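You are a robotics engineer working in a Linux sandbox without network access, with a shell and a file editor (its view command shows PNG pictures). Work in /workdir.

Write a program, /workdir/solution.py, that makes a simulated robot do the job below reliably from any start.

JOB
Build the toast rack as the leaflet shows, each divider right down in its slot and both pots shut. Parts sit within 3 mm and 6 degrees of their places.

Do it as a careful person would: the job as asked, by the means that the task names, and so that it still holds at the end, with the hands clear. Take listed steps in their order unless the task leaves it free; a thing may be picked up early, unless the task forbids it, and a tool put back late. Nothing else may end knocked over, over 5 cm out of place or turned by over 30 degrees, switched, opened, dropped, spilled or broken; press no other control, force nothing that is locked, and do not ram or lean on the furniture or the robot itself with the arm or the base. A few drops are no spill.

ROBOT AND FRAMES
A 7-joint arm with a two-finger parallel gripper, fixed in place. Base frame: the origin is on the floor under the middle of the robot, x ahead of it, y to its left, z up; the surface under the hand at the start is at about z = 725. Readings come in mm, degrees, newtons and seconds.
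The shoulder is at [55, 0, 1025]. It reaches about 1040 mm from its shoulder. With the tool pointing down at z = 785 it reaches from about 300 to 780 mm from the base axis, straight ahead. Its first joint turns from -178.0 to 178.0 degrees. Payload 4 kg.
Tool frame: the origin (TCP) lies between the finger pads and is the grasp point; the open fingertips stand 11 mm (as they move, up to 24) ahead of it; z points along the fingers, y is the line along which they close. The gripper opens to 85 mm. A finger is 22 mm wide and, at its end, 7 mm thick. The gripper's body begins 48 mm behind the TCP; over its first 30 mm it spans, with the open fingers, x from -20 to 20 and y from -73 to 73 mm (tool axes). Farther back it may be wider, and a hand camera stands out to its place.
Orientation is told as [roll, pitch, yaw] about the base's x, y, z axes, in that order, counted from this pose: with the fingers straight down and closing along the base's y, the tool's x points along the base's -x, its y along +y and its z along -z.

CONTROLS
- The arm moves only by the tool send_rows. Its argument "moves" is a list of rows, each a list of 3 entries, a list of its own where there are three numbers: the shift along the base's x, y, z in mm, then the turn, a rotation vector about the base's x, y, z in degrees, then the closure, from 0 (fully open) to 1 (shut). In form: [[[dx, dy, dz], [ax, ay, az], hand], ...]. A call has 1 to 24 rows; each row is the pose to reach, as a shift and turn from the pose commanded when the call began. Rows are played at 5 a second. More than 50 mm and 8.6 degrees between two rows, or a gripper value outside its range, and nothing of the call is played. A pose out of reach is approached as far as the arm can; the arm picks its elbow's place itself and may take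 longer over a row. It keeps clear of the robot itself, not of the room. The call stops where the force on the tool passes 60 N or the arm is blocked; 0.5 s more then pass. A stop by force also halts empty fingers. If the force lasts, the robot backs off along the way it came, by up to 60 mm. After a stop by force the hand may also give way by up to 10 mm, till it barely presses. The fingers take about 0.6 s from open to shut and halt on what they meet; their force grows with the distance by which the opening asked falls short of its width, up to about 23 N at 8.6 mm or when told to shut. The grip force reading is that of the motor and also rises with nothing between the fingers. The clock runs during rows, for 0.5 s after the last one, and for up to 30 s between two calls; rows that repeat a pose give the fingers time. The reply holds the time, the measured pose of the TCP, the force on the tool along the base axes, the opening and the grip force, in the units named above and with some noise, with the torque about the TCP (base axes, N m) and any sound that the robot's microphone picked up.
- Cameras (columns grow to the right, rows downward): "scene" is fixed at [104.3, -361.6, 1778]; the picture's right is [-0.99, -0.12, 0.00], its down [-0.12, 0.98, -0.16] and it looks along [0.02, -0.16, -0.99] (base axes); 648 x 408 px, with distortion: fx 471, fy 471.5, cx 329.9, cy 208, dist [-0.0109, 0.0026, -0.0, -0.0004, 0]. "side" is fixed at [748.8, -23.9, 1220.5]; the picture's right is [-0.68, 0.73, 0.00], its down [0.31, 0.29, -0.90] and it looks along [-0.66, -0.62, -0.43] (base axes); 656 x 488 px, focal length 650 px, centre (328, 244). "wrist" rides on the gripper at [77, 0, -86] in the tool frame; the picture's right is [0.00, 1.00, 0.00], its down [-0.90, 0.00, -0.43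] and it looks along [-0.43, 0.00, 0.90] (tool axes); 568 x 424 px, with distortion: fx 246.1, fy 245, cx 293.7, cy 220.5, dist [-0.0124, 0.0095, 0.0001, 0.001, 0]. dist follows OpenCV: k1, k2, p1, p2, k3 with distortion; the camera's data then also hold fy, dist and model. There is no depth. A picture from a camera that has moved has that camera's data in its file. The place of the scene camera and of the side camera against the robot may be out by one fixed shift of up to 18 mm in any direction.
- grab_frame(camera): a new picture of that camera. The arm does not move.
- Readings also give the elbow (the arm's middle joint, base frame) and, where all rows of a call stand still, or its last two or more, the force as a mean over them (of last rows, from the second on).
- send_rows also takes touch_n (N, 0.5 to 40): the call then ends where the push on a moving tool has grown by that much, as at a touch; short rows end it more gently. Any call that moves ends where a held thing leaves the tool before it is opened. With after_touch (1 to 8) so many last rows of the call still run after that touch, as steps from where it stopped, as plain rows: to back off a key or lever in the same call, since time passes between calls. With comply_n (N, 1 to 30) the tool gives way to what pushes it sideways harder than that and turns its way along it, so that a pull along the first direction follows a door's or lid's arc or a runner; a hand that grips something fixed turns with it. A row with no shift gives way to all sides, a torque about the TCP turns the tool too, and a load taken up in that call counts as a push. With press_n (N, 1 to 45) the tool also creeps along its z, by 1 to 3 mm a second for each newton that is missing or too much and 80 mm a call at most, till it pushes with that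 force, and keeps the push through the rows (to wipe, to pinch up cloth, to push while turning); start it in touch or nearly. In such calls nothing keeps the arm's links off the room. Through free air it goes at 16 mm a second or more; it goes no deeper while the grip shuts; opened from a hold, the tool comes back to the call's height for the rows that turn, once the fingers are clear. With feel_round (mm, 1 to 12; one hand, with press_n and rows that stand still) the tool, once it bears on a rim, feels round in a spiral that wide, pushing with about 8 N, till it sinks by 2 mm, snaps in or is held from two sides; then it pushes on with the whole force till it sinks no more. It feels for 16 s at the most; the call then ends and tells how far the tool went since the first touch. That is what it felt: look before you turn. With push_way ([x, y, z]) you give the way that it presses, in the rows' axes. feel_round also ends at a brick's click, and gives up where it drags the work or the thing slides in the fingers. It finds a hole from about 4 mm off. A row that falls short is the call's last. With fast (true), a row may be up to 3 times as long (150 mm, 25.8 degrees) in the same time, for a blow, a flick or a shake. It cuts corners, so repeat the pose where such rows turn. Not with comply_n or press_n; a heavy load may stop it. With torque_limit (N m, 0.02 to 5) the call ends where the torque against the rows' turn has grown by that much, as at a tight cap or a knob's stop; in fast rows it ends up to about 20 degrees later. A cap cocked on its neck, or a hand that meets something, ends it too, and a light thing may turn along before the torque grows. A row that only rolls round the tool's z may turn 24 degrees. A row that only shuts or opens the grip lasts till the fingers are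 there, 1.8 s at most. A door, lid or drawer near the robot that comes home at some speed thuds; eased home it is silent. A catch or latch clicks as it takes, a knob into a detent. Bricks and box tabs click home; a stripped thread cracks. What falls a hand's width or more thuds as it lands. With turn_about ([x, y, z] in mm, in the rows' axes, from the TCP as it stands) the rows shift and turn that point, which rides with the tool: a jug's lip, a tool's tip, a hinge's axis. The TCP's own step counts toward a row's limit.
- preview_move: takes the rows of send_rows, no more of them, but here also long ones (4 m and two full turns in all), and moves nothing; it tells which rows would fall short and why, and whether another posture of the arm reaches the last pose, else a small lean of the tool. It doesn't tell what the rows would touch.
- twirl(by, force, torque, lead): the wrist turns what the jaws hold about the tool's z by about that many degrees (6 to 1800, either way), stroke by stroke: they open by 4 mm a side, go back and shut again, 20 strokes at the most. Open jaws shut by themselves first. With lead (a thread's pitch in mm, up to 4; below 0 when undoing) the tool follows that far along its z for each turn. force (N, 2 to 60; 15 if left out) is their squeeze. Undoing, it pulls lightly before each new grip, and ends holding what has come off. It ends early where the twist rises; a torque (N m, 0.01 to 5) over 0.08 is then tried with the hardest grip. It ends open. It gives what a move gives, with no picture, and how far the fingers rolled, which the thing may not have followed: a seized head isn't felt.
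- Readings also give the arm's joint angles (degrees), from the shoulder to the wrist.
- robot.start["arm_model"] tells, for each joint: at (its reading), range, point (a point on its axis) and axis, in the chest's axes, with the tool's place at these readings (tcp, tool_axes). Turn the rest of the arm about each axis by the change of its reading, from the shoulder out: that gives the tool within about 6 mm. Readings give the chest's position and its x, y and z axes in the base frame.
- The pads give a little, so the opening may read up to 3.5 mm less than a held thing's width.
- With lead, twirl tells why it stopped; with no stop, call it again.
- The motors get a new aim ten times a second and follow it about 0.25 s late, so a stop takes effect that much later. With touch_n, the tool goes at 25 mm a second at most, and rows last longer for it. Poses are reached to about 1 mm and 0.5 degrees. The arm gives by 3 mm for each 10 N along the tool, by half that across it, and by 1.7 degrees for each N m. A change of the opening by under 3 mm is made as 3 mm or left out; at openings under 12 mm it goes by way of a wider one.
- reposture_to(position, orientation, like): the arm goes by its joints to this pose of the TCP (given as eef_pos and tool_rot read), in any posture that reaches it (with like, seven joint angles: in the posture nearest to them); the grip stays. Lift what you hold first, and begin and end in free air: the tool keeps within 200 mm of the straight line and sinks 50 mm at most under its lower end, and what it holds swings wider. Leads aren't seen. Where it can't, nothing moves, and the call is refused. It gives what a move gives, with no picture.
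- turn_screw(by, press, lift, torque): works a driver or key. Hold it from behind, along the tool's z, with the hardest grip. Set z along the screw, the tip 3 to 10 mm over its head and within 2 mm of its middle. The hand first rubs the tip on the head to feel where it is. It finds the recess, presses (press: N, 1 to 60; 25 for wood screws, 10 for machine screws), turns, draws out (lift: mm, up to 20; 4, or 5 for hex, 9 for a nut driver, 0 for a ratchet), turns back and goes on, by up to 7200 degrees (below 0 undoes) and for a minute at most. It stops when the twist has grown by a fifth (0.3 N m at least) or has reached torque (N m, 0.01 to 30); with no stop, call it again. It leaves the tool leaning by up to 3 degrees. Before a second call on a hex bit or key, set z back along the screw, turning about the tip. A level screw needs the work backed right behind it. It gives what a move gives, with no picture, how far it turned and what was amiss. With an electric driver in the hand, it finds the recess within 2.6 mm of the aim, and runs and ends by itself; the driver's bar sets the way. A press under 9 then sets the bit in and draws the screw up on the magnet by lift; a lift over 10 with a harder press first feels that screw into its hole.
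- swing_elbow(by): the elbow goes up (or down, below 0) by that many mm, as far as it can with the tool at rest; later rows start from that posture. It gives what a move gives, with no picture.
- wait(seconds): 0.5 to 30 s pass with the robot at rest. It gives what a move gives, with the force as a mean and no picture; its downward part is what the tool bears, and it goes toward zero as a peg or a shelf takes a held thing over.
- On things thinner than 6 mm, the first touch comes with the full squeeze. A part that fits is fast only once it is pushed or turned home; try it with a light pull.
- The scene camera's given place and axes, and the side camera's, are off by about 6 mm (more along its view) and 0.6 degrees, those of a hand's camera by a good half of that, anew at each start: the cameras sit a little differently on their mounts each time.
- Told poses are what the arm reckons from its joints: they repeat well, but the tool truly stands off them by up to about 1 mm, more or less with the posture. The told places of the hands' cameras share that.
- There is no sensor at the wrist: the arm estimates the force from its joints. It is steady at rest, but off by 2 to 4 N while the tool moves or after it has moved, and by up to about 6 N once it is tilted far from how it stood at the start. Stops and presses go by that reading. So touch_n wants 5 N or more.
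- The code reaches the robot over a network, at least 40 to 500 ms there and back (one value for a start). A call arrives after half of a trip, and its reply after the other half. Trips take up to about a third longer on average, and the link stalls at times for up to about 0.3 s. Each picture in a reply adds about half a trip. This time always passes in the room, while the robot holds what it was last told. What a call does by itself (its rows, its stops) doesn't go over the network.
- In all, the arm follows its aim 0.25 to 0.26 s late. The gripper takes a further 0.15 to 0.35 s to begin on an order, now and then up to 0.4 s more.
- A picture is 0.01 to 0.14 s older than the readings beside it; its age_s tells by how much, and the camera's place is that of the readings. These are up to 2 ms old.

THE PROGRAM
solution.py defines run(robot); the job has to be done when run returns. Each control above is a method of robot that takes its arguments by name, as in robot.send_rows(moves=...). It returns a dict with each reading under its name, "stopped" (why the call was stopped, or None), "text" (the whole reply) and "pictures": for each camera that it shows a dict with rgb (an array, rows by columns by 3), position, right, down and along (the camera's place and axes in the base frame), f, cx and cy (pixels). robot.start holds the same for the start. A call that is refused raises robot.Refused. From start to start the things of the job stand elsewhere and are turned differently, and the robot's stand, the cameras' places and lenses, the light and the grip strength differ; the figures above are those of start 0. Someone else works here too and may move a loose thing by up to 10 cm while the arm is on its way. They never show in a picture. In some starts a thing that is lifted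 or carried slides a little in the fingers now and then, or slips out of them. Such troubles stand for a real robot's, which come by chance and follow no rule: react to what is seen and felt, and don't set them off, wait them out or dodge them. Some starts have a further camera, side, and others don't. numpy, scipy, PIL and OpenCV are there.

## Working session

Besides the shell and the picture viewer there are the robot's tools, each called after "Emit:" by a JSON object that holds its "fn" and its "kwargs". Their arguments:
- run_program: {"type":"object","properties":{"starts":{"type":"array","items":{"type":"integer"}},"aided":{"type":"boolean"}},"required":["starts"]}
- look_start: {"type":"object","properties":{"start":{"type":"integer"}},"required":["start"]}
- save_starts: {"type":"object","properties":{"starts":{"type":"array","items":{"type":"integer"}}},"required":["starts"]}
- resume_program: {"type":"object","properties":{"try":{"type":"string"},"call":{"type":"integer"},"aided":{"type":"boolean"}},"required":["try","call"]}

Start 0 reads:
t: 0.0
eef_pos: [87.0, -451.8, 974.5]
tool_rot: [0.0, 0.0, 0.0]
contact_force: [0.0, 0.0, 0.0]
ft_torque: [0.0, 0.0, 0.0]
opening: 85.3
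finger_force: 0.1
joint angles: [-85.9, 23.1, 1.2, 90.9, -0.5, 66.0, -92.7]
elbow: [65.9, -164.9, 1412.1]
chest position: [0.0, 0.0, 1024.7]
chest axes: [[1.0, 0.0, 0.0], [0.0, 1.0, 0.0], [0.0, 0.0, 1.0]]
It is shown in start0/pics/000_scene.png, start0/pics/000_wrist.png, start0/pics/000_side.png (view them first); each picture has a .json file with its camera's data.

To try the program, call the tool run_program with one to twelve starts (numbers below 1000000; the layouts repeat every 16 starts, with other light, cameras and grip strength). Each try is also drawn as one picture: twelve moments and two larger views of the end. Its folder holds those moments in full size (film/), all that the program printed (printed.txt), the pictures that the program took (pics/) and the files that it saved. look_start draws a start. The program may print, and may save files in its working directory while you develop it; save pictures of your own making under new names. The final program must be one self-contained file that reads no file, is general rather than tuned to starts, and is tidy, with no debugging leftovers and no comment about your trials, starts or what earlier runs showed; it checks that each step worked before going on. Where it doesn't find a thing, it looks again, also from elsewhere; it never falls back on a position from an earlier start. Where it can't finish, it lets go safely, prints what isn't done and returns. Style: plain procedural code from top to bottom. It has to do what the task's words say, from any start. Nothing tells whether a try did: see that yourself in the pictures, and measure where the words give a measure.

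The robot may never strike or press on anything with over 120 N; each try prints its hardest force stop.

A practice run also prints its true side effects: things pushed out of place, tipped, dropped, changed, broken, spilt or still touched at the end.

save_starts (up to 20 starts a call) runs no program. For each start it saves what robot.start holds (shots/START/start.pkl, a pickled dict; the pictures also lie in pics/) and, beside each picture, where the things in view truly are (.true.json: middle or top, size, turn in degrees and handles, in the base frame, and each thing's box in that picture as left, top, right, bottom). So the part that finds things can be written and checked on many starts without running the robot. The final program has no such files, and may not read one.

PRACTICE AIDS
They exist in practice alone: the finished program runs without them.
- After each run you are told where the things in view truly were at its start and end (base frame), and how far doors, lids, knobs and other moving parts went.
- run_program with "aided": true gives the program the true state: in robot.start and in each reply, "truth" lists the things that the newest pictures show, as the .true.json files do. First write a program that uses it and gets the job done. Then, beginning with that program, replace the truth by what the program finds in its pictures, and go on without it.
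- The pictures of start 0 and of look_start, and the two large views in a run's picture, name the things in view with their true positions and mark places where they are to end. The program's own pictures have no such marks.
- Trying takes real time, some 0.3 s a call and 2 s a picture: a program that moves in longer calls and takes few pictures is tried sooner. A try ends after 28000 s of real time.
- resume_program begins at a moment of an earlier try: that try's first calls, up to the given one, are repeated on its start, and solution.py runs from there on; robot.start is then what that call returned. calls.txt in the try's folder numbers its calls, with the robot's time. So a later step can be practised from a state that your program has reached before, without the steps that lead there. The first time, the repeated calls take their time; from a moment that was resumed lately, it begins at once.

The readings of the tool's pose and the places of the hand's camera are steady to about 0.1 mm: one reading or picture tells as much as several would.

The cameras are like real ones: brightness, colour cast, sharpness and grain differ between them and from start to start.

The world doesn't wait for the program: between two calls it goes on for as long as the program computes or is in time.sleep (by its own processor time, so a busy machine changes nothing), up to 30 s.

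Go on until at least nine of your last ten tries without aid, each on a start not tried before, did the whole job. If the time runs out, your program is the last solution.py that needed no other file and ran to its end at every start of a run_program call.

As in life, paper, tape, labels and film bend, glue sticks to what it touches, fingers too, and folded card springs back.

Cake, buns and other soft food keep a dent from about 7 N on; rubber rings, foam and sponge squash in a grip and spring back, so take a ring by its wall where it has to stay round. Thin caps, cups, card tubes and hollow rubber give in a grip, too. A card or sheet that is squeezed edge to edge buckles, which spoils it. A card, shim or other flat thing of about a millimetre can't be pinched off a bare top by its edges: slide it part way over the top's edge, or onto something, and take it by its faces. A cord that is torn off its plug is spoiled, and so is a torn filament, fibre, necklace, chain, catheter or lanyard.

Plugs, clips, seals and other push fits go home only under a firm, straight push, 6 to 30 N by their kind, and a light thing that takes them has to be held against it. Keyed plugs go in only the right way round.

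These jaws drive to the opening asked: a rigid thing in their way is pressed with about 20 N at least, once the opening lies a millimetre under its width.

```bash
cd /workdir && ls -laR . | head -50 && cat start0/pics/*.json
```

```text
.:
total 16
drwxr-xr-x  4 agent agent 4096 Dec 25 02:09 .
drwxr-xr-x 22 root  root  4096 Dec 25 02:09 ..
drwxr-xr-x  2 agent agent 4096 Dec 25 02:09 pics
drwxr-xr-x  3 agent agent 4096 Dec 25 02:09 start0

./pics:
total 8
drwxr-xr-x 2 agent agent 4096 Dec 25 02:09 .
drwxr-xr-x 4 agent agent 4096 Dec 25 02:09 ..

./start0:
total 12
drwxr-xr-x 3 agent agent 4096 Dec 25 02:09 .
drwxr-xr-x 4 agent agent 4096 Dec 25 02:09 ..
drwxr-xr-x 2 agent agent 4096 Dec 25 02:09 pics

./start0/pics:
total 1184
drwxr-xr-x 2 agent agent   4096 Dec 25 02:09 .
drwxr-xr-x 3 agent agent   4096 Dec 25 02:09 ..
-rw-r--r-- 1 agent agent    274 Jan  1  1970 000_scene.json
-rw-r--r-- 1 agent agent 358130 Jan  1  1970 000_scene.png
-rw-r--r-- 1 agent agent    195 Jan  1  1970 000_side.json
-rw-r--r-- 1 agent agent 489154 Jan  1  1970 000_side.png
-rw-r--r-- 1 agent agent    266 Jan  1  1970 000_wrist.json
-rw-r--r-- 1 agent agent 336853 Jan  1  1970 000_wrist.png
{"position": [104.3, -361.6, 1778.0], "right": [-0.993, -0.1181, 0.0], "down": [-0.1166, 0.9804, -0.1588], "along": [0.0188, -0.1577, -0.9873], "f": 471.0, "cx": 329.9, "cy": 208.0, "fy": 471.5, "dist": [-0.0109, 0.0026, -0.0, -0.0004, 0], "model": "radial", "age_s": 0.128}{"position": [748.8, -23.9, 1220.5], "right": [-0.6817, 0.7316, 0.0], "down": [0.3144, 0.2929, -0.903], "along": [-0.6606, -0.6155, -0.4297], "f": 650.5, "cx": 328.0, "cy": 244.0, "age_s": 0.093}{"position": [11.0, -451.5, 1060.3], "right": [0.0007, 1.0, 0.0003], "down": [0.903, -0.0008, 0.4297], "along": [0.4297, -0.0, -0.903], "f": 246.1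, "cx": 293.7, "cy": 220.5, "fy": 245.0, "dist": [-0.0124, 0.0095, 0.0001, 0.001, 0], "model": "radial", "age_s": 0.026}
```

View /workdir/start0/pics/000_scene.png

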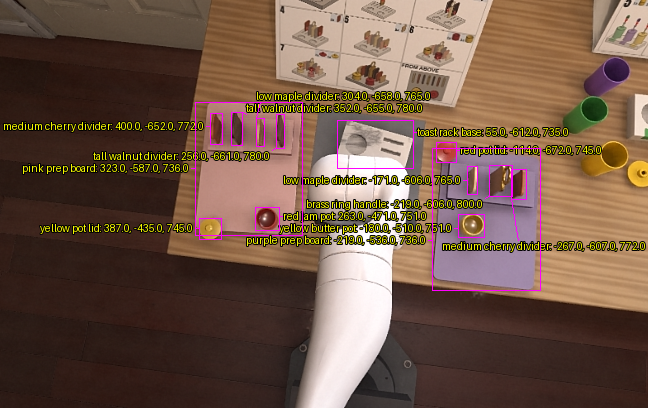

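View /workdir/start0/pics/000_wrist.png

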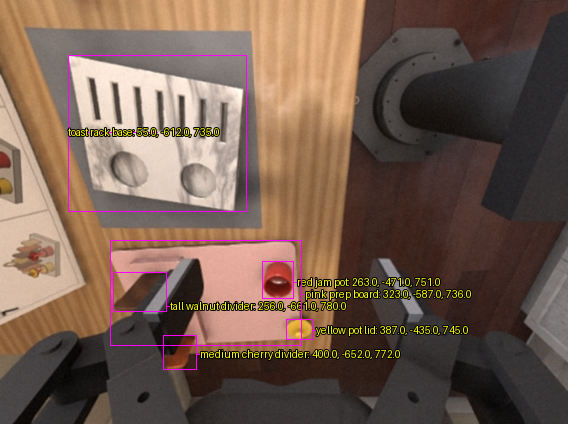

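View /workdir/start0/pics/000_side.png

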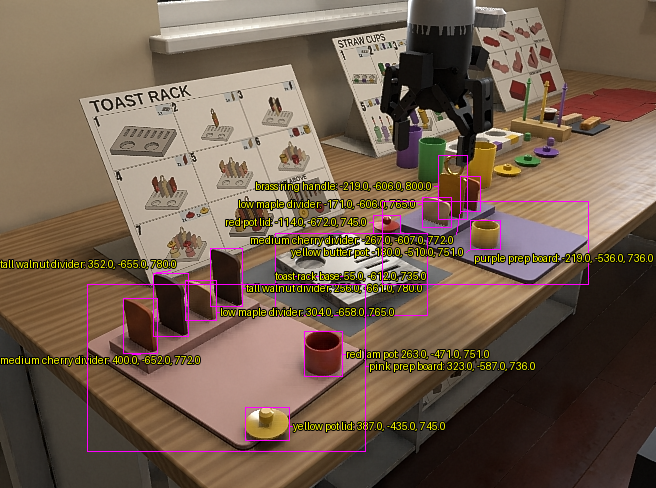

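Emit:
{"fn": "save_starts", "kwargs": {"starts": [0,1,2,3,4,5,6,7,8,9,10,11,12,13,14,15]}}

```text
shots/0: start.pkl, pics/000_scene.true.json, pics/000_wrist.true.json, pics/000_side.true.json
shots/1: start.pkl, pics/000_scene.true.json, pics/000_wrist.true.json, pics/000_side.true.json
shots/2: start.pkl, pics/000_scene.true.json, pics/000_wrist.true.json, pics/000_side.true.json
shots/3: start.pkl, pics/000_scene.true.json, pics/000_wrist.true.json, pics/000_side.true.json
shots/4: start.pkl, pics/000_scene.true.json, pics/000_wrist.true.json, pics/000_side.true.json
shots/5: start.pkl, pics/000_scene.true.json, pics/000_wrist.true.json, pics/000_side.true.json
shots/6: start.pkl, pics/000_scene.true.json, pics/000_wrist.true.json, pics/000_side.true.json
shots/7: start.pkl, pics/000_scene.true.json, pics/000_wrist.true.json, pics/000_side.true.json
shots/8: start.pkl, pics/000_scene.true.json, pics/000_wrist.true.json, pics/000_side.true.json
shots/9: start.pkl, pics/000_scene.true.json, pics/000_wrist.true.json, pics/000_side.true.json
shots/10: start.pkl, pics/000_scene.true.json, pics/000_wrist.true.json, pics/000_side.true.json
shots/11: start.pkl, pics/000_scene.true.json, pics/000_wrist.true.json, pics/000_side.true.json
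shots/12: start.pkl, pics/000_scene.true.json, pics/000_wrist.true.json, pics/000_side.true.json
shots/13: start.pkl, pics/000_scene.true.json, pics/000_wrist.true.json, pics/000_side.true.json
shots/14: start.pkl, pics/000_scene.true.json, pics/000_wrist.true.json, pics/000_side.true.json
shots/15: start.pkl, pics/000_scene.true.json, pics/000_wrist.true.json, pics/000_side.true.json
```

```bash
cd /workdir && nproc && free -g && python3 -c "import cv2,scipy,numpy,sys;print(cv2.__version__,scipy.__version__,numpy.__version__,sys.version)"; pip list 2>/dev/null | head -50
```

```text
2
               total        used        free      shared  buff/cache   available
Mem:               3           0           3           0           0           3
Swap:              0           0           0
4.12.0 1.16.1 2.3.5 3.13.15 (main, Aug  5 2026, 12:25:43) [GCC 15.3.0]
```

```bash
cd /workdir && ls shots/0 shots/0/pics && cat shots/0/pics/000_scene.true.json && echo && cat shots/0/pics/000_wrist.true.json && python3 -c "
import pickle
s=pickle.load(open('shots/0/start.pkl','rb'))
for k,v in s.items():
    if k=='pictures':
        for c,p in v.items(): print(c,{a:(b if a!='rgb' else (b.shape,b.dtype)) for a,b in p.items()})
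    else: print(k,v)
"
```

```text
shots/0:
pics
start.pkl

shots/0/pics:
000_scene.json
000_scene.png
000_scene.true.json
000_side.json
000_side.png
000_side.true.json
000_wrist.json
000_wrist.png
000_wrist.true.json
{"time_s": 0.0, "things": [{"name": "toast rack base", "centre": [55.0, -612.0, 735.0], "size": [190.0, 155.0, 20.0], "yaw": 80.0, "tilt": 0, "foot_top_z": [725.0, 745.0], "box": [337, 120, 413, 168]}, {"name": "brass ring handle", "centre": [-219.0, -606.0, 800.0], "size": [6.0, 58.0, 126.0], "yaw": -180.0, "tilt": 0, "foot_top_z": [736.0, 863.0], "box": [489, 165, 512, 196]}, {"name": "tall walnut divider", "centre": [352.0, -655.0, 780.0], "size": [6.0, 58.0, 86.0], "yaw": -176.0, "tilt": 0, "foot_top_z": [736.0, 823.0], "box": [231, 112, 242, 145]}, {"name": "tall walnut divider", "centre": [256.0, -661.0, 780.0], "size": [6.0, 58.0, 86.0], "yaw": -176.0, "tilt": 0, "foot_top_z": [736.0, 823.0], "box": [276, 114, 284, 148]}, {"name": "medium cherry divider", "centre": [400.0, -652.0, 772.0], "size": [6.0, 58.0, 71.0], "yaw": -176.0, "tilt": 0, "foot_top_z": [736.0, 808.0], "box": [210, 113, 222, 144]}, {"name": "medium cherry divider", "centre": [-267.0, -607.0, 772.0], "size": [6.0, 58.0, 71.0], "yaw": -180.0, "tilt": 0, "foot_top_z": [736.0, 808.0], "box": [511, 169, 526, 199]}, {"name": "low maple divider", "centre": [304.0, -658.0, 765.0], "size": [6.0, 58.0, 56.0], "yaw": -176.0, "tilt": 0, "foot_top_z": [736.0, 793.0], "box": [256, 118, 264, 146]}, {"name": "low maple divider", "centre": [-171.0, -606.0, 765.0], "size": [6.0, 58.0, 56.0], "yaw": -180.0, "tilt": 0, "foot_top_z": [736.0, 793.0], "box": [467, 166, 477, 194]}, {"name": "yellow butter pot", "centre": [-180.0, -510.0, 751.0], "size": [46.0, 46.0, 36.0], "yaw": -49.0, "tilt": 0, "foot_top_z":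 [733.0, 769.0], "box": [458, 214, 484, 237]}, {"name": "yellow pot lid", "centre": [387.0, -435.0, 745.0], "size": [47.0, 47.0, 25.0], "yaw": -26.0, "tilt": 0, "foot_top_z": [733.0, 758.0], "box": [199, 218, 221, 239]}, {"name": "red jam pot", "centre": [263.0, -471.0, 751.0], "size": [46.0, 46.0, 36.0], "yaw": 157.0, "tilt": 0, "foot_top_z": [733.0, 769.0], "box": [255, 207, 279, 230]}, {"name": "red pot lid", "centre": [-114.0, -672.0, 745.0], "size": [47.0, 47.0, 25.0], "yaw": 165.0, "tilt": 0, "foot_top_z": [733.0, 758.0], "box": [436, 142, 456, 162]}, {"name": "pink prep board", "centre": [323.0, -587.0, 736.0], "size": [220.0, 300.0, 23.0], "yaw": -176.0, "tilt": 0, "foot_top_z": [725.0, 748.0], "box": [195, 102, 302, 235]}, {"name": "purple prep board", "centre": [-219.0, -536.0, 736.0], "size": [220.0, 300.0, 23.0], "yaw": -180.0, "tilt": 0, "foot_top_z": [725.0, 748.0], "box": [432, 148, 540, 290]}]}
{"time_s": 0.0, "things": [{"name": "toast rack base", "centre": [55.0, -612.0, 735.0], "size": [190.0, 155.0, 20.0], "yaw": 80.0, "tilt": 0, "foot_top_z": [725.0, 745.0], "box": [68, 55, 246, 211]}, {"name": "brass ring handle", "centre": [-219.0, -606.0, 800.0], "size": [6.0, 58.0, 126.0], "yaw": -180.0, "tilt": 0, "foot_top_z": [736.0, 863.0]}, {"name": "tall walnut divider", "centre": [352.0, -655.0, 780.0], "size": [6.0, 58.0, 86.0], "yaw": -176.0, "tilt": 0, "foot_top_z": [736.0, 823.0]}, {"name": "tall walnut divider", "centre": [256.0, -661.0, 780.0], "size": [6.0, 58.0, 86.0], "yaw": -176.0, "tilt": 0, "foot_top_z": [736.0, 823.0], "box": [113, 272, 166, 311]}, {"name": "medium cherry divider", "centre": [400.0, -652.0, 772.0], "size": [6.0, 58.0, 71.0], "yaw": -176.0, "tilt": 0, "foot_top_z": [736.0, 808.0], "box": [163, 335, 196, 369]}, {"name": "medium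 cherry divider", "centre": [-267.0, -607.0, 772.0], "size": [6.0, 58.0, 71.0], "yaw": -180.0, "tilt": 0, "foot_top_z": [736.0, 808.0]}, {"name": "low maple divider", "centre": [304.0, -658.0, 765.0], "size": [6.0, 58.0, 56.0], "yaw": -176.0, "tilt": 0, "foot_top_z": [736.0, 793.0]}, {"name": "low maple divider", "centre": [-171.0, -606.0, 765.0], "size": [6.0, 58.0, 56.0], "yaw": -180.0, "tilt": 0, "foot_top_z": [736.0, 793.0]}, {"name": "yellow butter pot", "centre": [-180.0, -510.0, 751.0], "size": [46.0, 46.0, 36.0], "yaw": -49.0, "tilt": 0, "foot_top_z": [733.0, 769.0]}, {"name": "yellow pot lid", "centre": [387.0, -435.0, 745.0], "size": [47.0, 47.0, 25.0], "yaw": -26.0, "tilt": 0, "foot_top_z": [733.0, 758.0], "box": [286, 319, 312, 339]}, {"name": "red jam pot", "centre": [263.0, -471.0, 751.0], "size": [46.0, 46.0, 36.0], "yaw": 157.0, "tilt": 0, "foot_top_z": [733.0, 769.0], "box": [262, 261, 293, 298]}, {"name": "red pot lid", "centre": [-114.0, -672.0, 745.0], "size": [47.0, 47.0, 25.0], "yaw": 165.0, "tilt": 0, "foot_top_z": [733.0, 758.0]}, {"name": "pink prep board", "centre": [323.0, -587.0, 736.0], "size": [220.0, 300.0, 23.0], "yaw": -176.0, "tilt": 0, "foot_top_z": [725.0, 748.0], "box": [110, 240, 301, 345]}, {"name": "purple prep board", "centre": [-219.0, -536.0, 736.0], "size": [220.0, 300.0, 23.0], "yaw": -180.0, "tilt": 0, "foot_top_z": [725.0, 748.0]}]}stopped None
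text t: 0.0
eef_pos: [87.0, -451.8, 974.5]
tool_rot: [0.0, 0.0, 0.0]
contact_force: [0.0, 0.0, 0.0]
ft_torque: [0.0, 0.0, 0.0]
opening: 85.3
finger_force: 0.1
joint angles: [-85.9, 23.1, 1.2, 90.9, -0.5, 66.0, -92.7]
elbow: [65.9, -164.9, 1412.1]
chest position: [0.0, 0.0, 1024.7]
chest axes: [[1.0, 0.0, 0.0], [0.0, 1.0, 0.0], [0.0, 0.0, 1.0]]
t 0.0
eef_pos [87.0, -451.8, 974.5]
tool_rot [0.0, 0.0, 0.0]
contact_force [0.0, 0.0, 0.0]
ft_torque [0.0, 0.0, 0.0]
opening 85.3
finger_force 0.1
joint angles [-85.9, 23.1, 1.2, 90.9, -0.5, 66.0, -92.7]
elbow [65.9, -164.9, 1412.1]
chest position [0.0, 0.0, 1024.7]
chest axes [[1.0, 0.0, 0.0], [0.0, 1.0, 0.0], [0.0, 0.0, 1.0]]
scene {'position': array([ 104.3, -361.6, 1778. ]), 'right': array([-0.993 , -0.1181,  0.    ]), 'down': array([-0.1166,  0.9804, -0.1588]), 'along': array([ 0.0188, -0.1577, -0.9873]), 'f': 471.0, 'cx': 329.9, 'cy': 208.0, 'fy': 471.5, 'dist': array([-0.0109,  0.0026, -0.    , -0.0004,  0.    ]), 'model': 'radial', 'age_s': 0.128, 'rgb': ((408, 648, 3), dtype('uint8'))}
wrist {'position': array([  11. , -451.5, 1060.3]), 'right': array([7.e-04, 1.e+00, 3.e-04]), 'down': array([ 9.030e-01, -8.000e-04,  4.297e-01]), 'along': array([ 0.4297, -0.    , -0.903 ]), 'f': 246.1, 'cx': 293.7, 'cy': 220.5, 'fy': 245.0, 'dist': array([-0.0124,  0.0095,  0.0001,  0.001 ,  0.    ]), 'model': 'radial', 'age_s': 0.026, 'rgb': ((424, 568, 3), dtype('uint8'))}
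side {'position': array([ 748.8,  -23.9, 1220.5]), 'right': array([-0.6817,  0.7316,  0.    ]), 'down': array([ 0.3144,  0.2929, -0.903 ]), 'along': array([-0.6606, -0.6155, -0.4297]), 'f': 650.5, 'cx': 328.0, 'cy': 244.0, 'age_s': 0.093, 'rgb': ((488, 656, 3), dtype('uint8'))}
arm_model {'at': [-85.91, 23.08, 1.22, 90.94, -0.52, 65.97, -92.75], 'range': [[-175.0, 175.0], [-126.0, 126.0], [-175.0, 175.0], [2.0, 145.0], [-175.0, 175.0], [-117.0, 117.0], [-175.0, 175.0]], 'point': [[60.0, 0.0, -128.4], [54.6, -0.4, 0.0], [54.2, -83.1, 193.5], [66.4, -165.0, 387.0], [81.9, -354.8, 302.2], [86.7, -451.5, 259.1], [86.9, -451.5, 91.6]], 'axis': [[0.0, 0.0, 1.0], [0.9975, 0.0713, 0.0], [-0.028, 0.391, -0.92], [0.9986, 0.0517, -0.0084], [-0.0439, 0.9124, 0.4069], [0.9988, 0.048, 0.0], [0.0, 0.0003, 1.0]], 'slides': [False, False, False, False, False, False, False], 'tcp': [86.9, -451.6, -50.4], 'tool_axes': [[-1.0, -0.0001, 0.0], [-0.0001, 1.0, -0.0003], [0.0, -0.0003, -1.0]]}
```

```bash
cd /workdir && cat > mont.py <<'E'
import pickle,cv2,numpy as np,sys
for cam in ['scene','wrist','side']:
    ims=[]
    for i in range(16):
        s=pickle.load(open(f'shots/{i}/start.pkl','rb'))
        im=s[cam]['rgb'][:,:,::-1].copy() if cam in s else np.zeros((400,600,3),np.uint8)
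        if cam=='scene': print(i,s['eef_pos'],s['tool_rot'],s['chest position'],s['joint angles'],[ (c,s[c]['rgb'].shape,s[c]['f'],s[c]['position']) for c in ('scene','wrist','side') if c in s])
        cv2.putText(im,str(i),(5,25),0,0.9,(0,255,0),2)
        o=np.zeros((490,660,3),np.uint8); h,w=im.shape[:2]; o[:min(h,490),:min(w,660)]=im[:490,:660]
        ims.append(o)
    for k in range(0,16,4):
        cv2.imwrite(f'pics/m_{cam}_{k}.png',np.vstack([np.hstack(ims[k:k+2]),np.hstack(ims[k+2:k+4])]))
E
python3 mont.py
python3 - <<'E'
import json
for i in range(16):
    d=json.load(open(f'/workdir/shots/{i}/pics/000_scene.true.json'))
    print('---',i)
    for t in d['things']: print('  ',t['name'],t['centre'],t['size'],t['yaw'],t['foot_top_z'])
E
```

```text
0 [87.0, -451.8, 974.5] [0.0, 0.0, 0.0] [0.0, 0.0, 1024.7] [-85.9, 23.1, 1.2, 90.9, -0.5, 66.0, -92.7] []
1 [-135.3, -350.7, 1073.8] [0.0, 0.0, -0.1] [0.0, 0.1, 1024.7] [-119.1, 12.6, 0.3, 87.0, -0.1, 80.5, -60.7] []
2 [245.7, -388.8, 1076.6] [0.0, 0.0, 0.1] [0.0, 0.0, 1024.9] [-64.3, 16.5, 0.4, 81.3, -0.1, 82.3, -115.2] []
3 [-48.2, -449.9, 1041.7] [0.1, -0.1, 0.0] [-0.3, 0.1, 1024.8] [-100.4, 21.6, 4.9, 80.2, -1.9, 78.4, -74.7] []
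4 [263.2, -376.6, 1017.8] [0.1, 0.0, 0.0] [0.0, -0.0, 1024.8] [-61.7, 17.9, 0.2, 90.2, -0.1, 71.9, -118.1] []
5 [223.2, -402.1, 1058.3] [0.0, 0.0, -0.1] [-0.0, 0.0, 1024.8] [-68.1, 17.3, 0.0, 83.5, 0.0, 79.2, -112.0] []
6 [-107.3, -434.5, 1016.0] [0.0, 0.0, 0.0] [-0.1, -0.1, 1024.7] [-111.3, 22.9, -0.1, 83.2, 0.0, 74.0, -68.8] []
7 [451.3, -302.4, 981.0] [0.0, 0.0, 0.0] [-0.2, 0.1, 1024.8] [-28.6, 28.3, 14.8, 81.8, -7.3, 70.8, -135.9] []
8 [431.3, -272.4, 1077.3] [0.0, 0.1, -0.1] [0.1, -0.0, 1024.8] [-19.0, 21.3, 26.5, 76.0, -9.3, 85.0, -135.2] []
9 [320.6, -330.4, 1048.5] [-0.1, -0.1, 0.0] [0.0, 0.0, 1024.8] [-51.6, 15.7, 0.5, 87.5, -0.1, 76.7, -127.9] []
10 [-171.8, -426.6, 1014.6] [-0.1, 0.0, 0.0] [-0.0, 0.0, 1024.7] [-108.0, 25.7, 16.9, 79.8, -7.5, 75.6, -54.9] []
11 [96.8, -459.6, 1038.0] [0.0, 0.0, 0.0] [0.0, 0.1, 1024.8] [-85.5, 21.5, 0.1, 81.1, 0.0, 77.4, -94.4] []
12 [-152.3, -439.6, 969.4] [0.0, 0.0, 0.0] [-0.1, -0.0, 1024.9] [-116.1, 27.9, -0.2, 84.1, 0.1, 68.0, -64.1] []
13 [37.4, -458.3, 974.4] [0.0, 0.0, 0.0] [-0.0, -0.1, 1024.7] [-92.8, 23.9, 0.2, 89.7, -0.1, 66.4, -87.0] []
14 [449.8, -93.7, 1076.7] [0.0, 0.1, -0.1] [0.0, -0.0, 1024.7] [0.6, 12.4, 18.3, 87.1, -3.9, 81.2, -162.2] []
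15 [9.8, -433.1, 1028.2] [0.0, 0.0, 0.0] [0.1, 0.1, 1024.9] [-95.4, 18.5, 2.0, 87.4, -0.7, 74.2, -82.6] []
--- 0
   toast rack base [55.0, -612.0, 735.0] [190.0, 155.0, 20.0] 80.0 [725.0, 745.0]
   brass ring handle [-219.0, -606.0, 800.0] [6.0, 58.0, 126.0] -180.0 [736.0, 863.0]
   tall walnut divider [352.0, -655.0, 780.0] [6.0, 58.0, 86.0] -176.0 [736.0, 823.0]
   tall walnut divider [256.0, -661.0, 780.0] [6.0, 58.0, 86.0] -176.0 [736.0, 823.0]
   medium cherry divider [400.0, -652.0, 772.0] [6.0, 58.0, 71.0] -176.0 [736.0, 808.0]
   medium cherry divider [-267.0, -607.0, 772.0] [6.0, 58.0, 71.0] -180.0 [736.0, 808.0]
   low maple divider [304.0, -658.0, 765.0] [6.0, 58.0, 56.0] -176.0 [736.0, 793.0]
   low maple divider [-171.0, -606.0, 765.0] [6.0, 58.0, 56.0] -180.0 [736.0, 793.0]
   yellow butter pot [-180.0, -510.0, 751.0] [46.0, 46.0, 36.0] -49.0 [733.0, 769.0]
   yellow pot lid [387.0, -435.0, 745.0] [47.0, 47.0, 25.0] -26.0 [733.0, 758.0]
   red jam pot [263.0, -471.0, 751.0] [46.0, 46.0, 36.0] 157.0 [733.0, 769.0]
   red pot lid [-114.0, -672.0, 745.0] [47.0, 47.0, 25.0] 165.0 [733.0, 758.0]
   pink prep board [323.0, -587.0, 736.0] [220.0, 300.0, 23.0] -176.0 [725.0, 748.0]
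   purple prep board [-219.0, -536.0, 736.0] [220.0, 300.0, 23.0] -180.0 [725.0, 748.0]
--- 1
   toast rack base [88.0, -566.0, 735.0] [190.0, 155.0, 20.0] -168.0 [725.0, 745.0]
   brass ring handle [-217.0, -636.0, 800.0] [6.0, 58.0, 126.0] 169.0 [736.0, 863.0]
   tall walnut divider [359.0, -567.0, 780.0] [6.0, 58.0, 86.0] 179.0 [736.0, 823.0]
   tall walnut divider [263.0, -566.0, 780.0] [6.0, 58.0, 86.0] 179.0 [736.0, 823.0]
   medium cherry divider [407.0, -568.0, 772.0] [6.0, 58.0, 71.0] 179.0 [736.0, 808.0]
   medium cherry divider [-264.0, -627.0, 772.0] [6.0, 58.0, 71.0] 169.0 [736.0, 808.0]
   low maple divider [311.0, -567.0, 765.0] [6.0, 58.0, 56.0] 179.0 [736.0, 793.0]
   low maple divider [-170.0, -646.0, 765.0] [6.0, 58.0, 56.0] 169.0 [736.0, 793.0]
   yellow butter pot [-91.0, -642.0, 748.0] [46.0, 46.0, 36.0] -153.0 [722.0, 773.0]
   yellow pot lid [251.0, -483.0, 745.0] [47.0, 47.0, 25.0] -178.0 [733.0, 758.0]
   red jam pot [291.0, -421.0, 751.0] [46.0, 46.0, 36.0] 179.0 [733.0, 769.0]
   red pot lid [-245.0, -450.0, 745.0] [47.0, 47.0, 25.0] 147.0 [733.0, 758.0]
   purple prep board [-203.0, -568.0, 736.0] [220.0, 300.0, 23.0] 169.0 [725.0, 748.0]
--- 2
   toast rack base [373.0, -417.0, 735.0] [190.0, 155.0, 20.0] 146.0 [725.0, 745.0]
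   brass ring handle [296.0, -667.0, 800.0] [6.0, 58.0, 126.0] -133.0 [736.0, 863.0]
   tall walnut divider [683.0, -277.0, 780.0] [6.0, 58.0, 86.0] -122.0 [736.0, 823.0]
   tall walnut divider [632.0, -358.0, 780.0] [6.0, 58.0, 86.0] -122.0 [736.0, 823.0]
   medium cherry divider [709.0, -236.0, 772.0] [6.0, 58.0, 71.0] -122.0 [736.0, 808.0]
   medium cherry divider [263.0, -703.0, 772.0] [6.0, 58.0, 71.0] -133.0 [736.0, 808.0]
   low maple divider [658.0, -317.0, 765.0] [6.0, 58.0, 56.0] -122.0 [736.0, 793.0]
   low maple divider [328.0, -632.0, 765.0] [6.0, 58.0, 56.0] -133.0 [736.0, 793.0]
   yellow butter pot [224.0, -488.0, 751.0] [46.0, 46.0, 36.0] -42.0 [733.0, 769.0]
   yellow pot lid [745.0, -347.0, 743.0] [47.0, 47.0, 25.0] -58.0 [720.0, 765.0]
   red jam pot [484.0, -257.0, 751.0] [46.0, 46.0, 36.0] 120.0 [733.0, 769.0]
   red pot lid [105.0, -629.0, 745.0] [47.0, 47.0, 25.0] 48.0 [733.0, 758.0]
   purple prep board [244.0, -620.0, 736.0] [220.0, 300.0, 23.0] -133.0 [725.0, 748.0]
--- 3
   toast rack base [20.0, -574.0, 735.0] [190.0, 155.0, 20.0] 88.0 [725.0, 745.0]
   brass ring handle [-240.0, -611.0, 800.0] [6.0, 58.0, 126.0] -179.0 [736.0, 863.0]
   tall walnut divider [313.0, -578.0, 780.0] [6.0, 58.0, 86.0] -172.0 [736.0, 823.0]
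   tall walnut divider [218.0, -592.0, 780.0] [6.0, 58.0, 86.0] -172.0 [736.0, 823.0]
   medium cherry divider [361.0, -572.0, 772.0] [6.0, 58.0, 71.0] -172.0 [736.0, 808.0]
   medium cherry divider [-288.0, -612.0, 772.0] [6.0, 58.0, 71.0] -179.0 [736.0, 808.0]
   low maple divider [266.0, -585.0, 765.0] [6.0, 58.0, 56.0] -172.0 [736.0, 793.0]
   low maple divider [-192.0, -610.0, 765.0] [6.0, 58.0, 56.0] -179.0 [736.0, 793.0]
   yellow butter pot [-170.0, -537.0, 751.0] [46.0, 46.0, 36.0] -71.0 [733.0, 769.0]
   yellow pot lid [202.0, -363.0, 743.0] [47.0, 47.0, 25.0] -79.0 [722.0, 764.0]
   red jam pot [214.0, -488.0, 751.0] [46.0, 46.0, 36.0] 18.0 [733.0, 769.0]
   red pot lid [-365.0, -426.0, 742.0] [47.0, 47.0, 25.0] 110.0 [721.0, 764.0]
   purple prep board [-242.0, -541.0, 736.0] [220.0, 300.0, 23.0] -179.0 [725.0, 748.0]
--- 4
   toast rack base [30.0, -628.0, 735.0] [190.0, 155.0, 20.0] -177.0 [725.0, 745.0]
   brass ring handle [-261.0, -583.0, 800.0] [6.0, 58.0, 126.0] -173.0 [736.0, 863.0]
   tall walnut divider [300.0, -604.0, 780.0] [6.0, 58.0, 86.0] 167.0 [736.0, 823.0]
   tall walnut divider [207.0, -582.0, 780.0] [6.0, 58.0, 86.0] 167.0 [736.0, 823.0]
   medium cherry divider [347.0, -615.0, 772.0] [6.0, 58.0, 71.0] 167.0 [736.0, 808.0]
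   medium cherry divider [-309.0, -588.0, 772.0] [6.0, 58.0, 71.0] -173.0 [736.0, 808.0]
   low maple divider [253.0, -593.0, 765.0] [6.0, 58.0, 56.0] 167.0 [736.0, 793.0]
   low maple divider [-213.0, -577.0, 765.0] [6.0, 58.0, 56.0] -173.0 [736.0, 793.0]
   yellow butter pot [-278.0, -371.0, 751.0] [46.0, 46.0, 36.0] 97.0 [733.0, 769.0]
   yellow pot lid [438.0, -427.0, 743.0] [47.0, 47.0, 25.0] -46.0 [719.0, 768.0]
   red jam pot [250.0, -475.0, 751.0] [46.0, 46.0, 36.0] -178.0 [733.0, 769.0]
   red pot lid [-176.0, -405.0, 745.0] [47.0, 47.0, 25.0] -92.0 [733.0, 758.0]
   pink prep board [293.0, -531.0, 736.0] [220.0, 300.0, 23.0] 167.0 [725.0, 748.0]
--- 5
   toast rack base [157.0, -507.0, 735.0] [190.0, 155.0, 20.0] 163.0 [725.0, 745.0]
   brass ring handle [-124.0, -621.0, 800.0] [6.0, 58.0, 126.0] 178.0 [736.0, 863.0]
   tall walnut divider [467.0, -605.0, 780.0] [6.0, 58.0, 86.0] 179.0 [736.0, 823.0]
   tall walnut divider [371.0, -605.0, 780.0] [6.0, 58.0, 86.0] 179.0 [736.0, 823.0]
   medium cherry divider [515.0, -606.0, 772.0] [6.0, 58.0, 71.0] 179.0 [736.0, 808.0]
   medium cherry divider [-172.0, -620.0, 772.0] [6.0, 58.0, 71.0] 178.0 [736.0, 808.0]
   low maple divider [419.0, -605.0, 765.0] [6.0, 58.0, 56.0] 179.0 [736.0, 793.0]
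   low maple divider [-76.0, -623.0, 765.0] [6.0, 58.0, 56.0] 178.0 [736.0, 793.0]
   yellow butter pot [-100.0, -530.0, 751.0] [46.0, 46.0, 36.0] -13.0 [733.0, 769.0]
   yellow pot lid [333.0, -678.0, 745.0] [47.0, 47.0, 25.0] 129.0 [733.0, 758.0]
   red jam pot [381.0, -482.0, 751.0] [46.0, 46.0, 36.0] 101.0 [733.0, 769.0]
   red pot lid [-225.0, -524.0, 745.0] [47.0, 47.0, 25.0] -141.0 [733.0, 758.0]
   pink prep board [443.0, -535.0, 736.0] [220.0, 300.0, 23.0] 179.0 [725.0, 748.0]
--- 6
   toast rack base [91.0, -476.0, 735.0] [190.0, 155.0, 20.0] -13.0 [725.0, 745.0]
   brass ring handle [-188.0, -655.0, 800.0] [6.0, 58.0, 126.0] -179.0 [736.0, 863.0]
   tall walnut divider [400.0, -615.0, 780.0] [6.0, 58.0, 86.0] -171.0 [736.0, 823.0]
   tall walnut divider [305.0, -630.0, 780.0] [6.0, 58.0, 86.0] -171.0 [736.0, 823.0]
   medium cherry divider [447.0, -607.0, 772.0] [6.0, 58.0, 71.0] -171.0 [736.0, 808.0]
   medium cherry divider [-236.0, -655.0, 772.0] [6.0, 58.0, 71.0] -179.0 [736.0, 808.0]
   low maple divider [352.0, -622.0, 765.0] [6.0, 58.0, 56.0] -171.0 [736.0, 793.0]
   low maple divider [-140.0, -654.0, 765.0] [6.0, 58.0, 56.0] -179.0 [736.0, 793.0]
   yellow butter pot [-122.0, -533.0, 751.0] [46.0, 46.0, 36.0] 127.0 [733.0, 769.0]
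   yellow pot lid [345.0, -394.0, 744.0] [47.0, 47.0, 25.0] -77.0 [721.0, 766.0]
   red jam pot [314.0, -523.0, 751.0] [46.0, 46.0, 36.0] 60.0 [733.0, 769.0]
   red pot lid [-106.0, -442.0, 745.0] [47.0, 47.0, 25.0] -28.0 [733.0, 758.0]
   purple prep board [-188.0, -585.0, 736.0] [220.0, 300.0, 23.0] -179.0 [725.0, 748.0]
   yellow beaker [-400.0, -635.0, 769.0] [60.0, 58.0, 88.0] 180.0 [725.0, 813.0]
--- 7
   toast rack base [10.0, -520.0, 735.0] [190.0, 155.0, 20.0] -60.0 [725.0, 745.0]
   brass ring handle [-260.0, -589.0, 800.0] [6.0, 58.0, 126.0] -173.0 [736.0, 863.0]
   tall walnut divider [305.0, -639.0, 780.0] [6.0, 58.0, 86.0] 178.0 [736.0, 823.0]
   tall walnut divider [209.0, -635.0, 780.0] [6.0, 58.0, 86.0] 178.0 [736.0, 823.0]
   medium cherry divider [353.0, -641.0, 772.0] [6.0, 58.0, 71.0] 178.0 [736.0, 808.0]
   medium cherry divider [-308.0, -595.0, 772.0] [6.0, 58.0, 71.0] -173.0 [736.0, 808.0]
   low maple divider [257.0, -637.0, 765.0] [6.0, 58.0, 56.0] 178.0 [736.0, 793.0]
   low maple divider [-213.0, -583.0, 765.0] [6.0, 58.0, 56.0] -173.0 [736.0, 793.0]
   yellow butter pot [-201.0, -409.0, 751.0] [46.0, 46.0, 36.0] -137.0 [733.0, 769.0]
   yellow pot lid [219.0, -352.0, 737.0] [47.0, 47.0, 25.0] 173.0 [725.0, 750.0]
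   red jam pot [228.0, -478.0, 751.0] [46.0, 46.0, 36.0] -141.0 [733.0, 769.0]
   red pot lid [-374.0, -371.0, 742.0] [47.0, 47.0, 25.0] 32.0 [720.0, 765.0]
   pink prep board [284.0, -568.0, 736.0] [220.0, 300.0, 23.0] 178.0 [725.0, 748.0]
--- 8
   toast rack base [290.0, -361.0, 735.0] [190.0, 155.0, 20.0] -117.0 [725.0, 745.0]
   brass ring handle [185.0, -638.0, 800.0] [6.0, 58.0, 126.0] -130.0 [736.0, 863.0]
   tall walnut divider [596.0, -221.0, 780.0] [6.0, 58.0, 86.0] -132.0 [736.0, 823.0]
   tall walnut divider [532.0, -293.0, 780.0] [6.0, 58.0, 86.0] -132.0 [736.0, 823.0]
   medium cherry divider [628.0, -185.0, 772.0] [6.0, 58.0, 71.0] -132.0 [736.0, 808.0]
   medium cherry divider [154.0, -675.0, 772.0] [6.0, 58.0, 71.0] -130.0 [736.0, 808.0]
   low maple divider [564.0, -257.0, 765.0] [6.0, 58.0, 56.0] -132.0 [736.0, 793.0]
   low maple divider [216.0, -602.0, 765.0] [6.0, 58.0, 56.0] -130.0 [736.0, 793.0]
   yellow butter pot [133.0, -493.0, 751.0] [46.0, 46.0, 36.0] -1.0 [733.0, 769.0]
   yellow pot lid [349.0, -152.0, 743.0] [47.0, 47.0, 25.0] 103.0 [719.0, 766.0]
   red jam pot [441.0, -176.0, 751.0] [46.0, 46.0, 36.0] -132.0 [733.0, 769.0]
   red pot lid [65.0, -423.0, 743.0] [47.0, 47.0, 25.0] -42.0 [722.0, 763.0]
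   pink prep board [527.0, -192.0, 736.0] [220.0, 300.0, 23.0] -132.0 [725.0, 748.0]
--- 9
   toast rack base [13.0, -451.0, 735.0] [190.0, 155.0, 20.0] 164.0 [725.0, 745.0]
   brass ring handle [-274.0, -552.0, 800.0] [6.0, 58.0, 126.0] 171.0 [736.0, 863.0]
   tall walnut divider [302.0, -516.0, 780.0] [6.0, 58.0, 86.0] -180.0 [736.0, 823.0]
   tall walnut divider [206.0, -516.0, 780.0] [6.0, 58.0, 86.0] -180.0 [736.0, 823.0]
   medium cherry divider [350.0, -516.0, 772.0] [6.0, 58.0, 71.0] -180.0 [736.0, 808.0]
   medium cherry divider [-322.0, -544.0, 772.0] [6.0, 58.0, 71.0] 171.0 [736.0, 808.0]
   low maple divider [254.0, -516.0, 765.0] [6.0, 58.0, 56.0] -180.0 [736.0, 793.0]
   low maple divider [-227.0, -559.0, 765.0] [6.0, 58.0, 56.0] 171.0 [736.0, 793.0]
   yellow butter pot [-247.0, -339.0, 751.0] [46.0, 46.0, 36.0] -114.0 [733.0, 769.0]
   yellow pot lid [398.0, -593.0, 743.0] [47.0, 47.0, 25.0] -102.0 [721.0, 764.0]
   red jam pot [232.0, -371.0, 751.0] [46.0, 46.0, 36.0] -180.0 [733.0, 769.0]
   red pot lid [-375.0, -413.0, 742.0] [47.0, 47.0, 25.0] 147.0 [721.0, 764.0]
   pink prep board [278.0, -446.0, 736.0] [220.0, 300.0, 23.0] -180.0 [725.0, 748.0]
--- 10
   toast rack base [106.0, -553.0, 735.0] [190.0, 155.0, 20.0] -128.0 [725.0, 745.0]
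   brass ring handle [-152.0, -522.0, 800.0] [6.0, 58.0, 126.0] -178.0 [736.0, 863.0]
   tall walnut divider [410.0, -603.0, 780.0] [6.0, 58.0, 86.0] -178.0 [736.0, 823.0]
   tall walnut divider [314.0, -607.0, 780.0] [6.0, 58.0, 86.0] -178.0 [736.0, 823.0]
   medium cherry divider [458.0, -601.0, 772.0] [6.0, 58.0, 71.0] -178.0 [736.0, 808.0]
   medium cherry divider [-200.0, -523.0, 772.0] [6.0, 58.0, 71.0] -178.0 [736.0, 808.0]
   low maple divider [362.0, -605.0, 765.0] [6.0, 58.0, 56.0] -178.0 [736.0, 793.0]
   low maple divider [-104.0, -520.0, 765.0] [6.0, 58.0, 56.0] -178.0 [736.0, 793.0]
   yellow butter pot [-111.0, -310.0, 751.0] [46.0, 46.0, 36.0] -143.0 [733.0, 769.0]
   yellow pot lid [322.0, -531.0, 745.0] [47.0, 47.0, 25.0] 14.0 [733.0, 758.0]
   red jam pot [324.0, -424.0, 751.0] [46.0, 46.0, 36.0] -122.0 [733.0, 769.0]
   red pot lid [-242.0, -602.0, 745.0] [47.0, 47.0, 25.0] 142.0 [733.0, 758.0]
   purple prep board [-154.0, -452.0, 736.0] [220.0, 300.0, 23.0] -178.0 [725.0, 748.0]
   yellow beaker [-400.0, -585.0, 769.0] [60.0, 58.0, 88.0] 180.0 [725.0, 813.0]
   green beaker [-355.0, -680.0, 769.0] [60.0, 58.0, 88.0] -180.0 [725.0, 813.0]
--- 11
   toast rack base [176.0, -550.0, 735.0] [190.0, 155.0, 20.0] 76.0 [725.0, 745.0]
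   brass ring handle [-115.0, -606.0, 800.0] [6.0, 58.0, 126.0] -173.0 [736.0, 863.0]
   tall walnut divider [465.0, -625.0, 780.0] [6.0, 58.0, 86.0] -177.0 [736.0, 823.0]
   tall walnut divider [369.0, -630.0, 780.0] [6.0, 58.0, 86.0] -177.0 [736.0, 823.0]
   medium cherry divider [513.0, -623.0, 772.0] [6.0, 58.0, 71.0] -177.0 [736.0, 808.0]
   medium cherry divider [-163.0, -611.0, 772.0] [6.0, 58.0, 71.0] -173.0 [736.0, 808.0]
   low maple divider [417.0, -628.0, 765.0] [6.0, 58.0, 56.0] -177.0 [736.0, 793.0]
   low maple divider [-67.0, -600.0, 765.0] [6.0, 58.0, 56.0] -173.0 [736.0, 793.0]
   yellow butter pot [-92.0, -366.0, 748.0] [46.0, 46.0, 36.0] 21.0 [723.0, 772.0]
   yellow pot lid [500.0, -446.0, 745.0] [47.0, 47.0, 25.0] -106.0 [733.0, 758.0]
   red jam pot [365.0, -449.0, 751.0] [46.0, 46.0, 36.0] -167.0 [733.0, 769.0]
   red pot lid [-79.0, -689.0, 743.0] [47.0, 47.0, 25.0] -58.0 [719.0, 767.0]
   purple prep board [-124.0, -536.0, 736.0] [220.0, 300.0, 23.0] -173.0 [725.0, 748.0]
--- 12
   toast rack base [35.0, -628.0, 735.0] [190.0, 155.0, 20.0] -15.0 [725.0, 745.0]
   brass ring handle [-219.0, -600.0, 800.0] [6.0, 58.0, 126.0] -176.0 [736.0, 863.0]
   tall walnut divider [356.0, -568.0, 780.0] [6.0, 58.0, 86.0] 176.0 [736.0, 823.0]
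   tall walnut divider [260.0, -560.0, 780.0] [6.0, 58.0, 86.0] 176.0 [736.0, 823.0]
   medium cherry divider [404.0, -571.0, 772.0] [6.0, 58.0, 71.0] 176.0 [736.0, 808.0]
   medium cherry divider [-267.0, -603.0, 772.0] [6.0, 58.0, 71.0] -176.0 [736.0, 808.0]
   low maple divider [308.0, -564.0, 765.0] [6.0, 58.0, 56.0] 176.0 [736.0, 793.0]
   low maple divider [-171.0, -596.0, 765.0] [6.0, 58.0, 56.0] -176.0 [736.0, 793.0]
   yellow butter pot [-149.0, -499.0, 751.0] [46.0, 46.0, 36.0] -103.0 [733.0, 769.0]
   yellow pot lid [363.0, -662.0, 742.0] [47.0, 47.0, 25.0] -136.0 [720.0, 764.0]
   red jam pot [288.0, -367.0, 751.0] [46.0, 46.0, 36.0] -104.0 [733.0, 769.0]
   red pot lid [-229.0, -434.0, 745.0] [47.0, 47.0, 25.0] -87.0 [733.0, 758.0]
   purple prep board [-224.0, -530.0, 736.0] [220.0, 300.0, 23.0] -176.0 [725.0, 748.0]
   yellow beaker [-450.0, -635.0, 769.0] [60.0, 58.0, 88.0] 180.0 [725.0, 813.0]
   green beaker [-405.0, -730.0, 769.0] [60.0, 58.0, 88.0] -180.0 [725.0, 813.0]
--- 13
   toast rack base [37.0, -608.0, 735.0] [190.0, 155.0, 20.0] 91.0 [725.0, 745.0]
   brass ring handle [-220.0, -611.0, 800.0] [6.0, 58.0, 126.0] -172.0 [736.0, 863.0]
   tall walnut divider [325.0, -593.0, 780.0] [6.0, 58.0, 86.0] 174.0 [736.0, 823.0]
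   tall walnut divider [230.0, -583.0, 780.0] [6.0, 58.0, 86.0] 174.0 [736.0, 823.0]
   medium cherry divider [373.0, -598.0, 772.0] [6.0, 58.0, 71.0] 174.0 [736.0, 808.0]
   medium cherry divider [-267.0, -617.0, 772.0] [6.0, 58.0, 71.0] -172.0 [736.0, 808.0]
   low maple divider [278.0, -588.0, 765.0] [6.0, 58.0, 56.0] 174.0 [736.0, 793.0]
   low maple divider [-172.0, -604.0, 765.0] [6.0, 58.0, 56.0] -172.0 [736.0, 793.0]
   yellow butter pot [-241.0, -475.0, 751.0] [46.0, 46.0, 36.0] -61.0 [733.0, 769.0]
   yellow pot lid [353.0, -425.0, 745.0] [47.0, 47.0, 25.0] 67.0 [733.0, 758.0]
   red jam pot [272.0, -413.0, 751.0] [46.0, 46.0, 36.0] 150.0 [733.0, 769.0]
   red pot lid [-169.0, -369.0, 742.0] [47.0, 47.0, 25.0] -148.0 [721.0, 764.0]
   pink prep board [309.0, -521.0, 736.0] [220.0, 300.0, 23.0] 174.0 [725.0, 748.0]
   purple prep board [-229.0, -541.0, 736.0] [220.0, 300.0, 23.0] -172.0 [725.0, 748.0]
   toast rack leaflet [-55.0, -827.0, 858.0] [420.0, 193.0, 265.0] -180.0 [725.0, 990.0]
--- 14
   toast rack base [272.0, -308.0, 735.0] [190.0, 155.0, 20.0] -68.0 [725.0, 745.0]
   brass ring handle [197.0, -599.0, 800.0] [6.0, 58.0, 126.0] -122.0 [736.0, 863.0]
   tall walnut divider [596.0, -248.0, 780.0] [6.0, 58.0, 86.0] -139.0 [736.0, 823.0]
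   tall walnut divider [524.0, -311.0, 780.0] [6.0, 58.0, 86.0] -139.0 [736.0, 823.0]
   medium cherry divider [632.0, -216.0, 772.0] [6.0, 58.0, 71.0] -139.0 [736.0, 808.0]
   medium cherry divider [171.0, -640.0, 772.0] [6.0, 58.0, 71.0] -122.0 [736.0, 808.0]
   low maple divider [560.0, -279.0, 765.0] [6.0, 58.0, 56.0] -139.0 [736.0, 793.0]
   low maple divider [222.0, -558.0, 765.0] [6.0, 58.0, 56.0] -122.0 [736.0, 793.0]
   yellow butter pot [136.0, -511.0, 751.0] [46.0, 46.0, 36.0] -51.0 [733.0, 769.0]
   yellow pot lid [483.0, -41.0, 743.0] [47.0, 47.0, 25.0] -12.0 [719.0, 766.0]
   red jam pot [434.0, -176.0, 751.0] [46.0, 46.0, 36.0] 176.0 [733.0, 769.0]
   red pot lid [46.0, -432.0, 745.0] [47.0, 47.0, 25.0] -25.0 [733.0, 758.0]
   pink prep board [532.0, -211.0, 736.0] [220.0, 300.0, 23.0] -139.0 [725.0, 748.0]
--- 15
   toast rack base [156.0, -546.0, 735.0] [190.0, 155.0, 20.0] -166.0 [725.0, 745.0]
   brass ring handle [-134.0, -528.0, 800.0] [6.0, 58.0, 126.0] -176.0 [736.0, 863.0]
   tall walnut divider [451.0, -559.0, 780.0] [6.0, 58.0, 86.0] -172.0 [736.0, 823.0]
   tall walnut divider [356.0, -572.0, 780.0] [6.0, 58.0, 86.0] -172.0 [736.0, 823.0]
   medium cherry divider [499.0, -552.0, 772.0] [6.0, 58.0, 71.0] -172.0 [736.0, 808.0]
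   medium cherry divider [-181.0, -532.0, 772.0] [6.0, 58.0, 71.0] -176.0 [736.0, 808.0]
   low maple divider [404.0, -565.0, 765.0] [6.0, 58.0, 56.0] -172.0 [736.0, 793.0]
   low maple divider [-86.0, -525.0, 765.0] [6.0, 58.0, 56.0] -176.0 [736.0, 793.0]
   yellow butter pot [-21.0, -372.0, 748.0] [46.0, 46.0, 36.0] 57.0 [722.0, 774.0]
   yellow pot lid [442.0, -328.0, 743.0] [47.0, 47.0, 25.0] -42.0 [719.0, 766.0]
   red jam pot [331.0, -359.0, 751.0] [46.0, 46.0, 36.0] 66.0 [733.0, 769.0]
   red pot lid [-150.0, -327.0, 745.0] [47.0, 47.0, 25.0] 103.0 [733.0, 758.0]
   purple prep board [-139.0, -458.0, 736.0] [220.0, 300.0, 23.0] -176.0 [725.0, 748.0]
```

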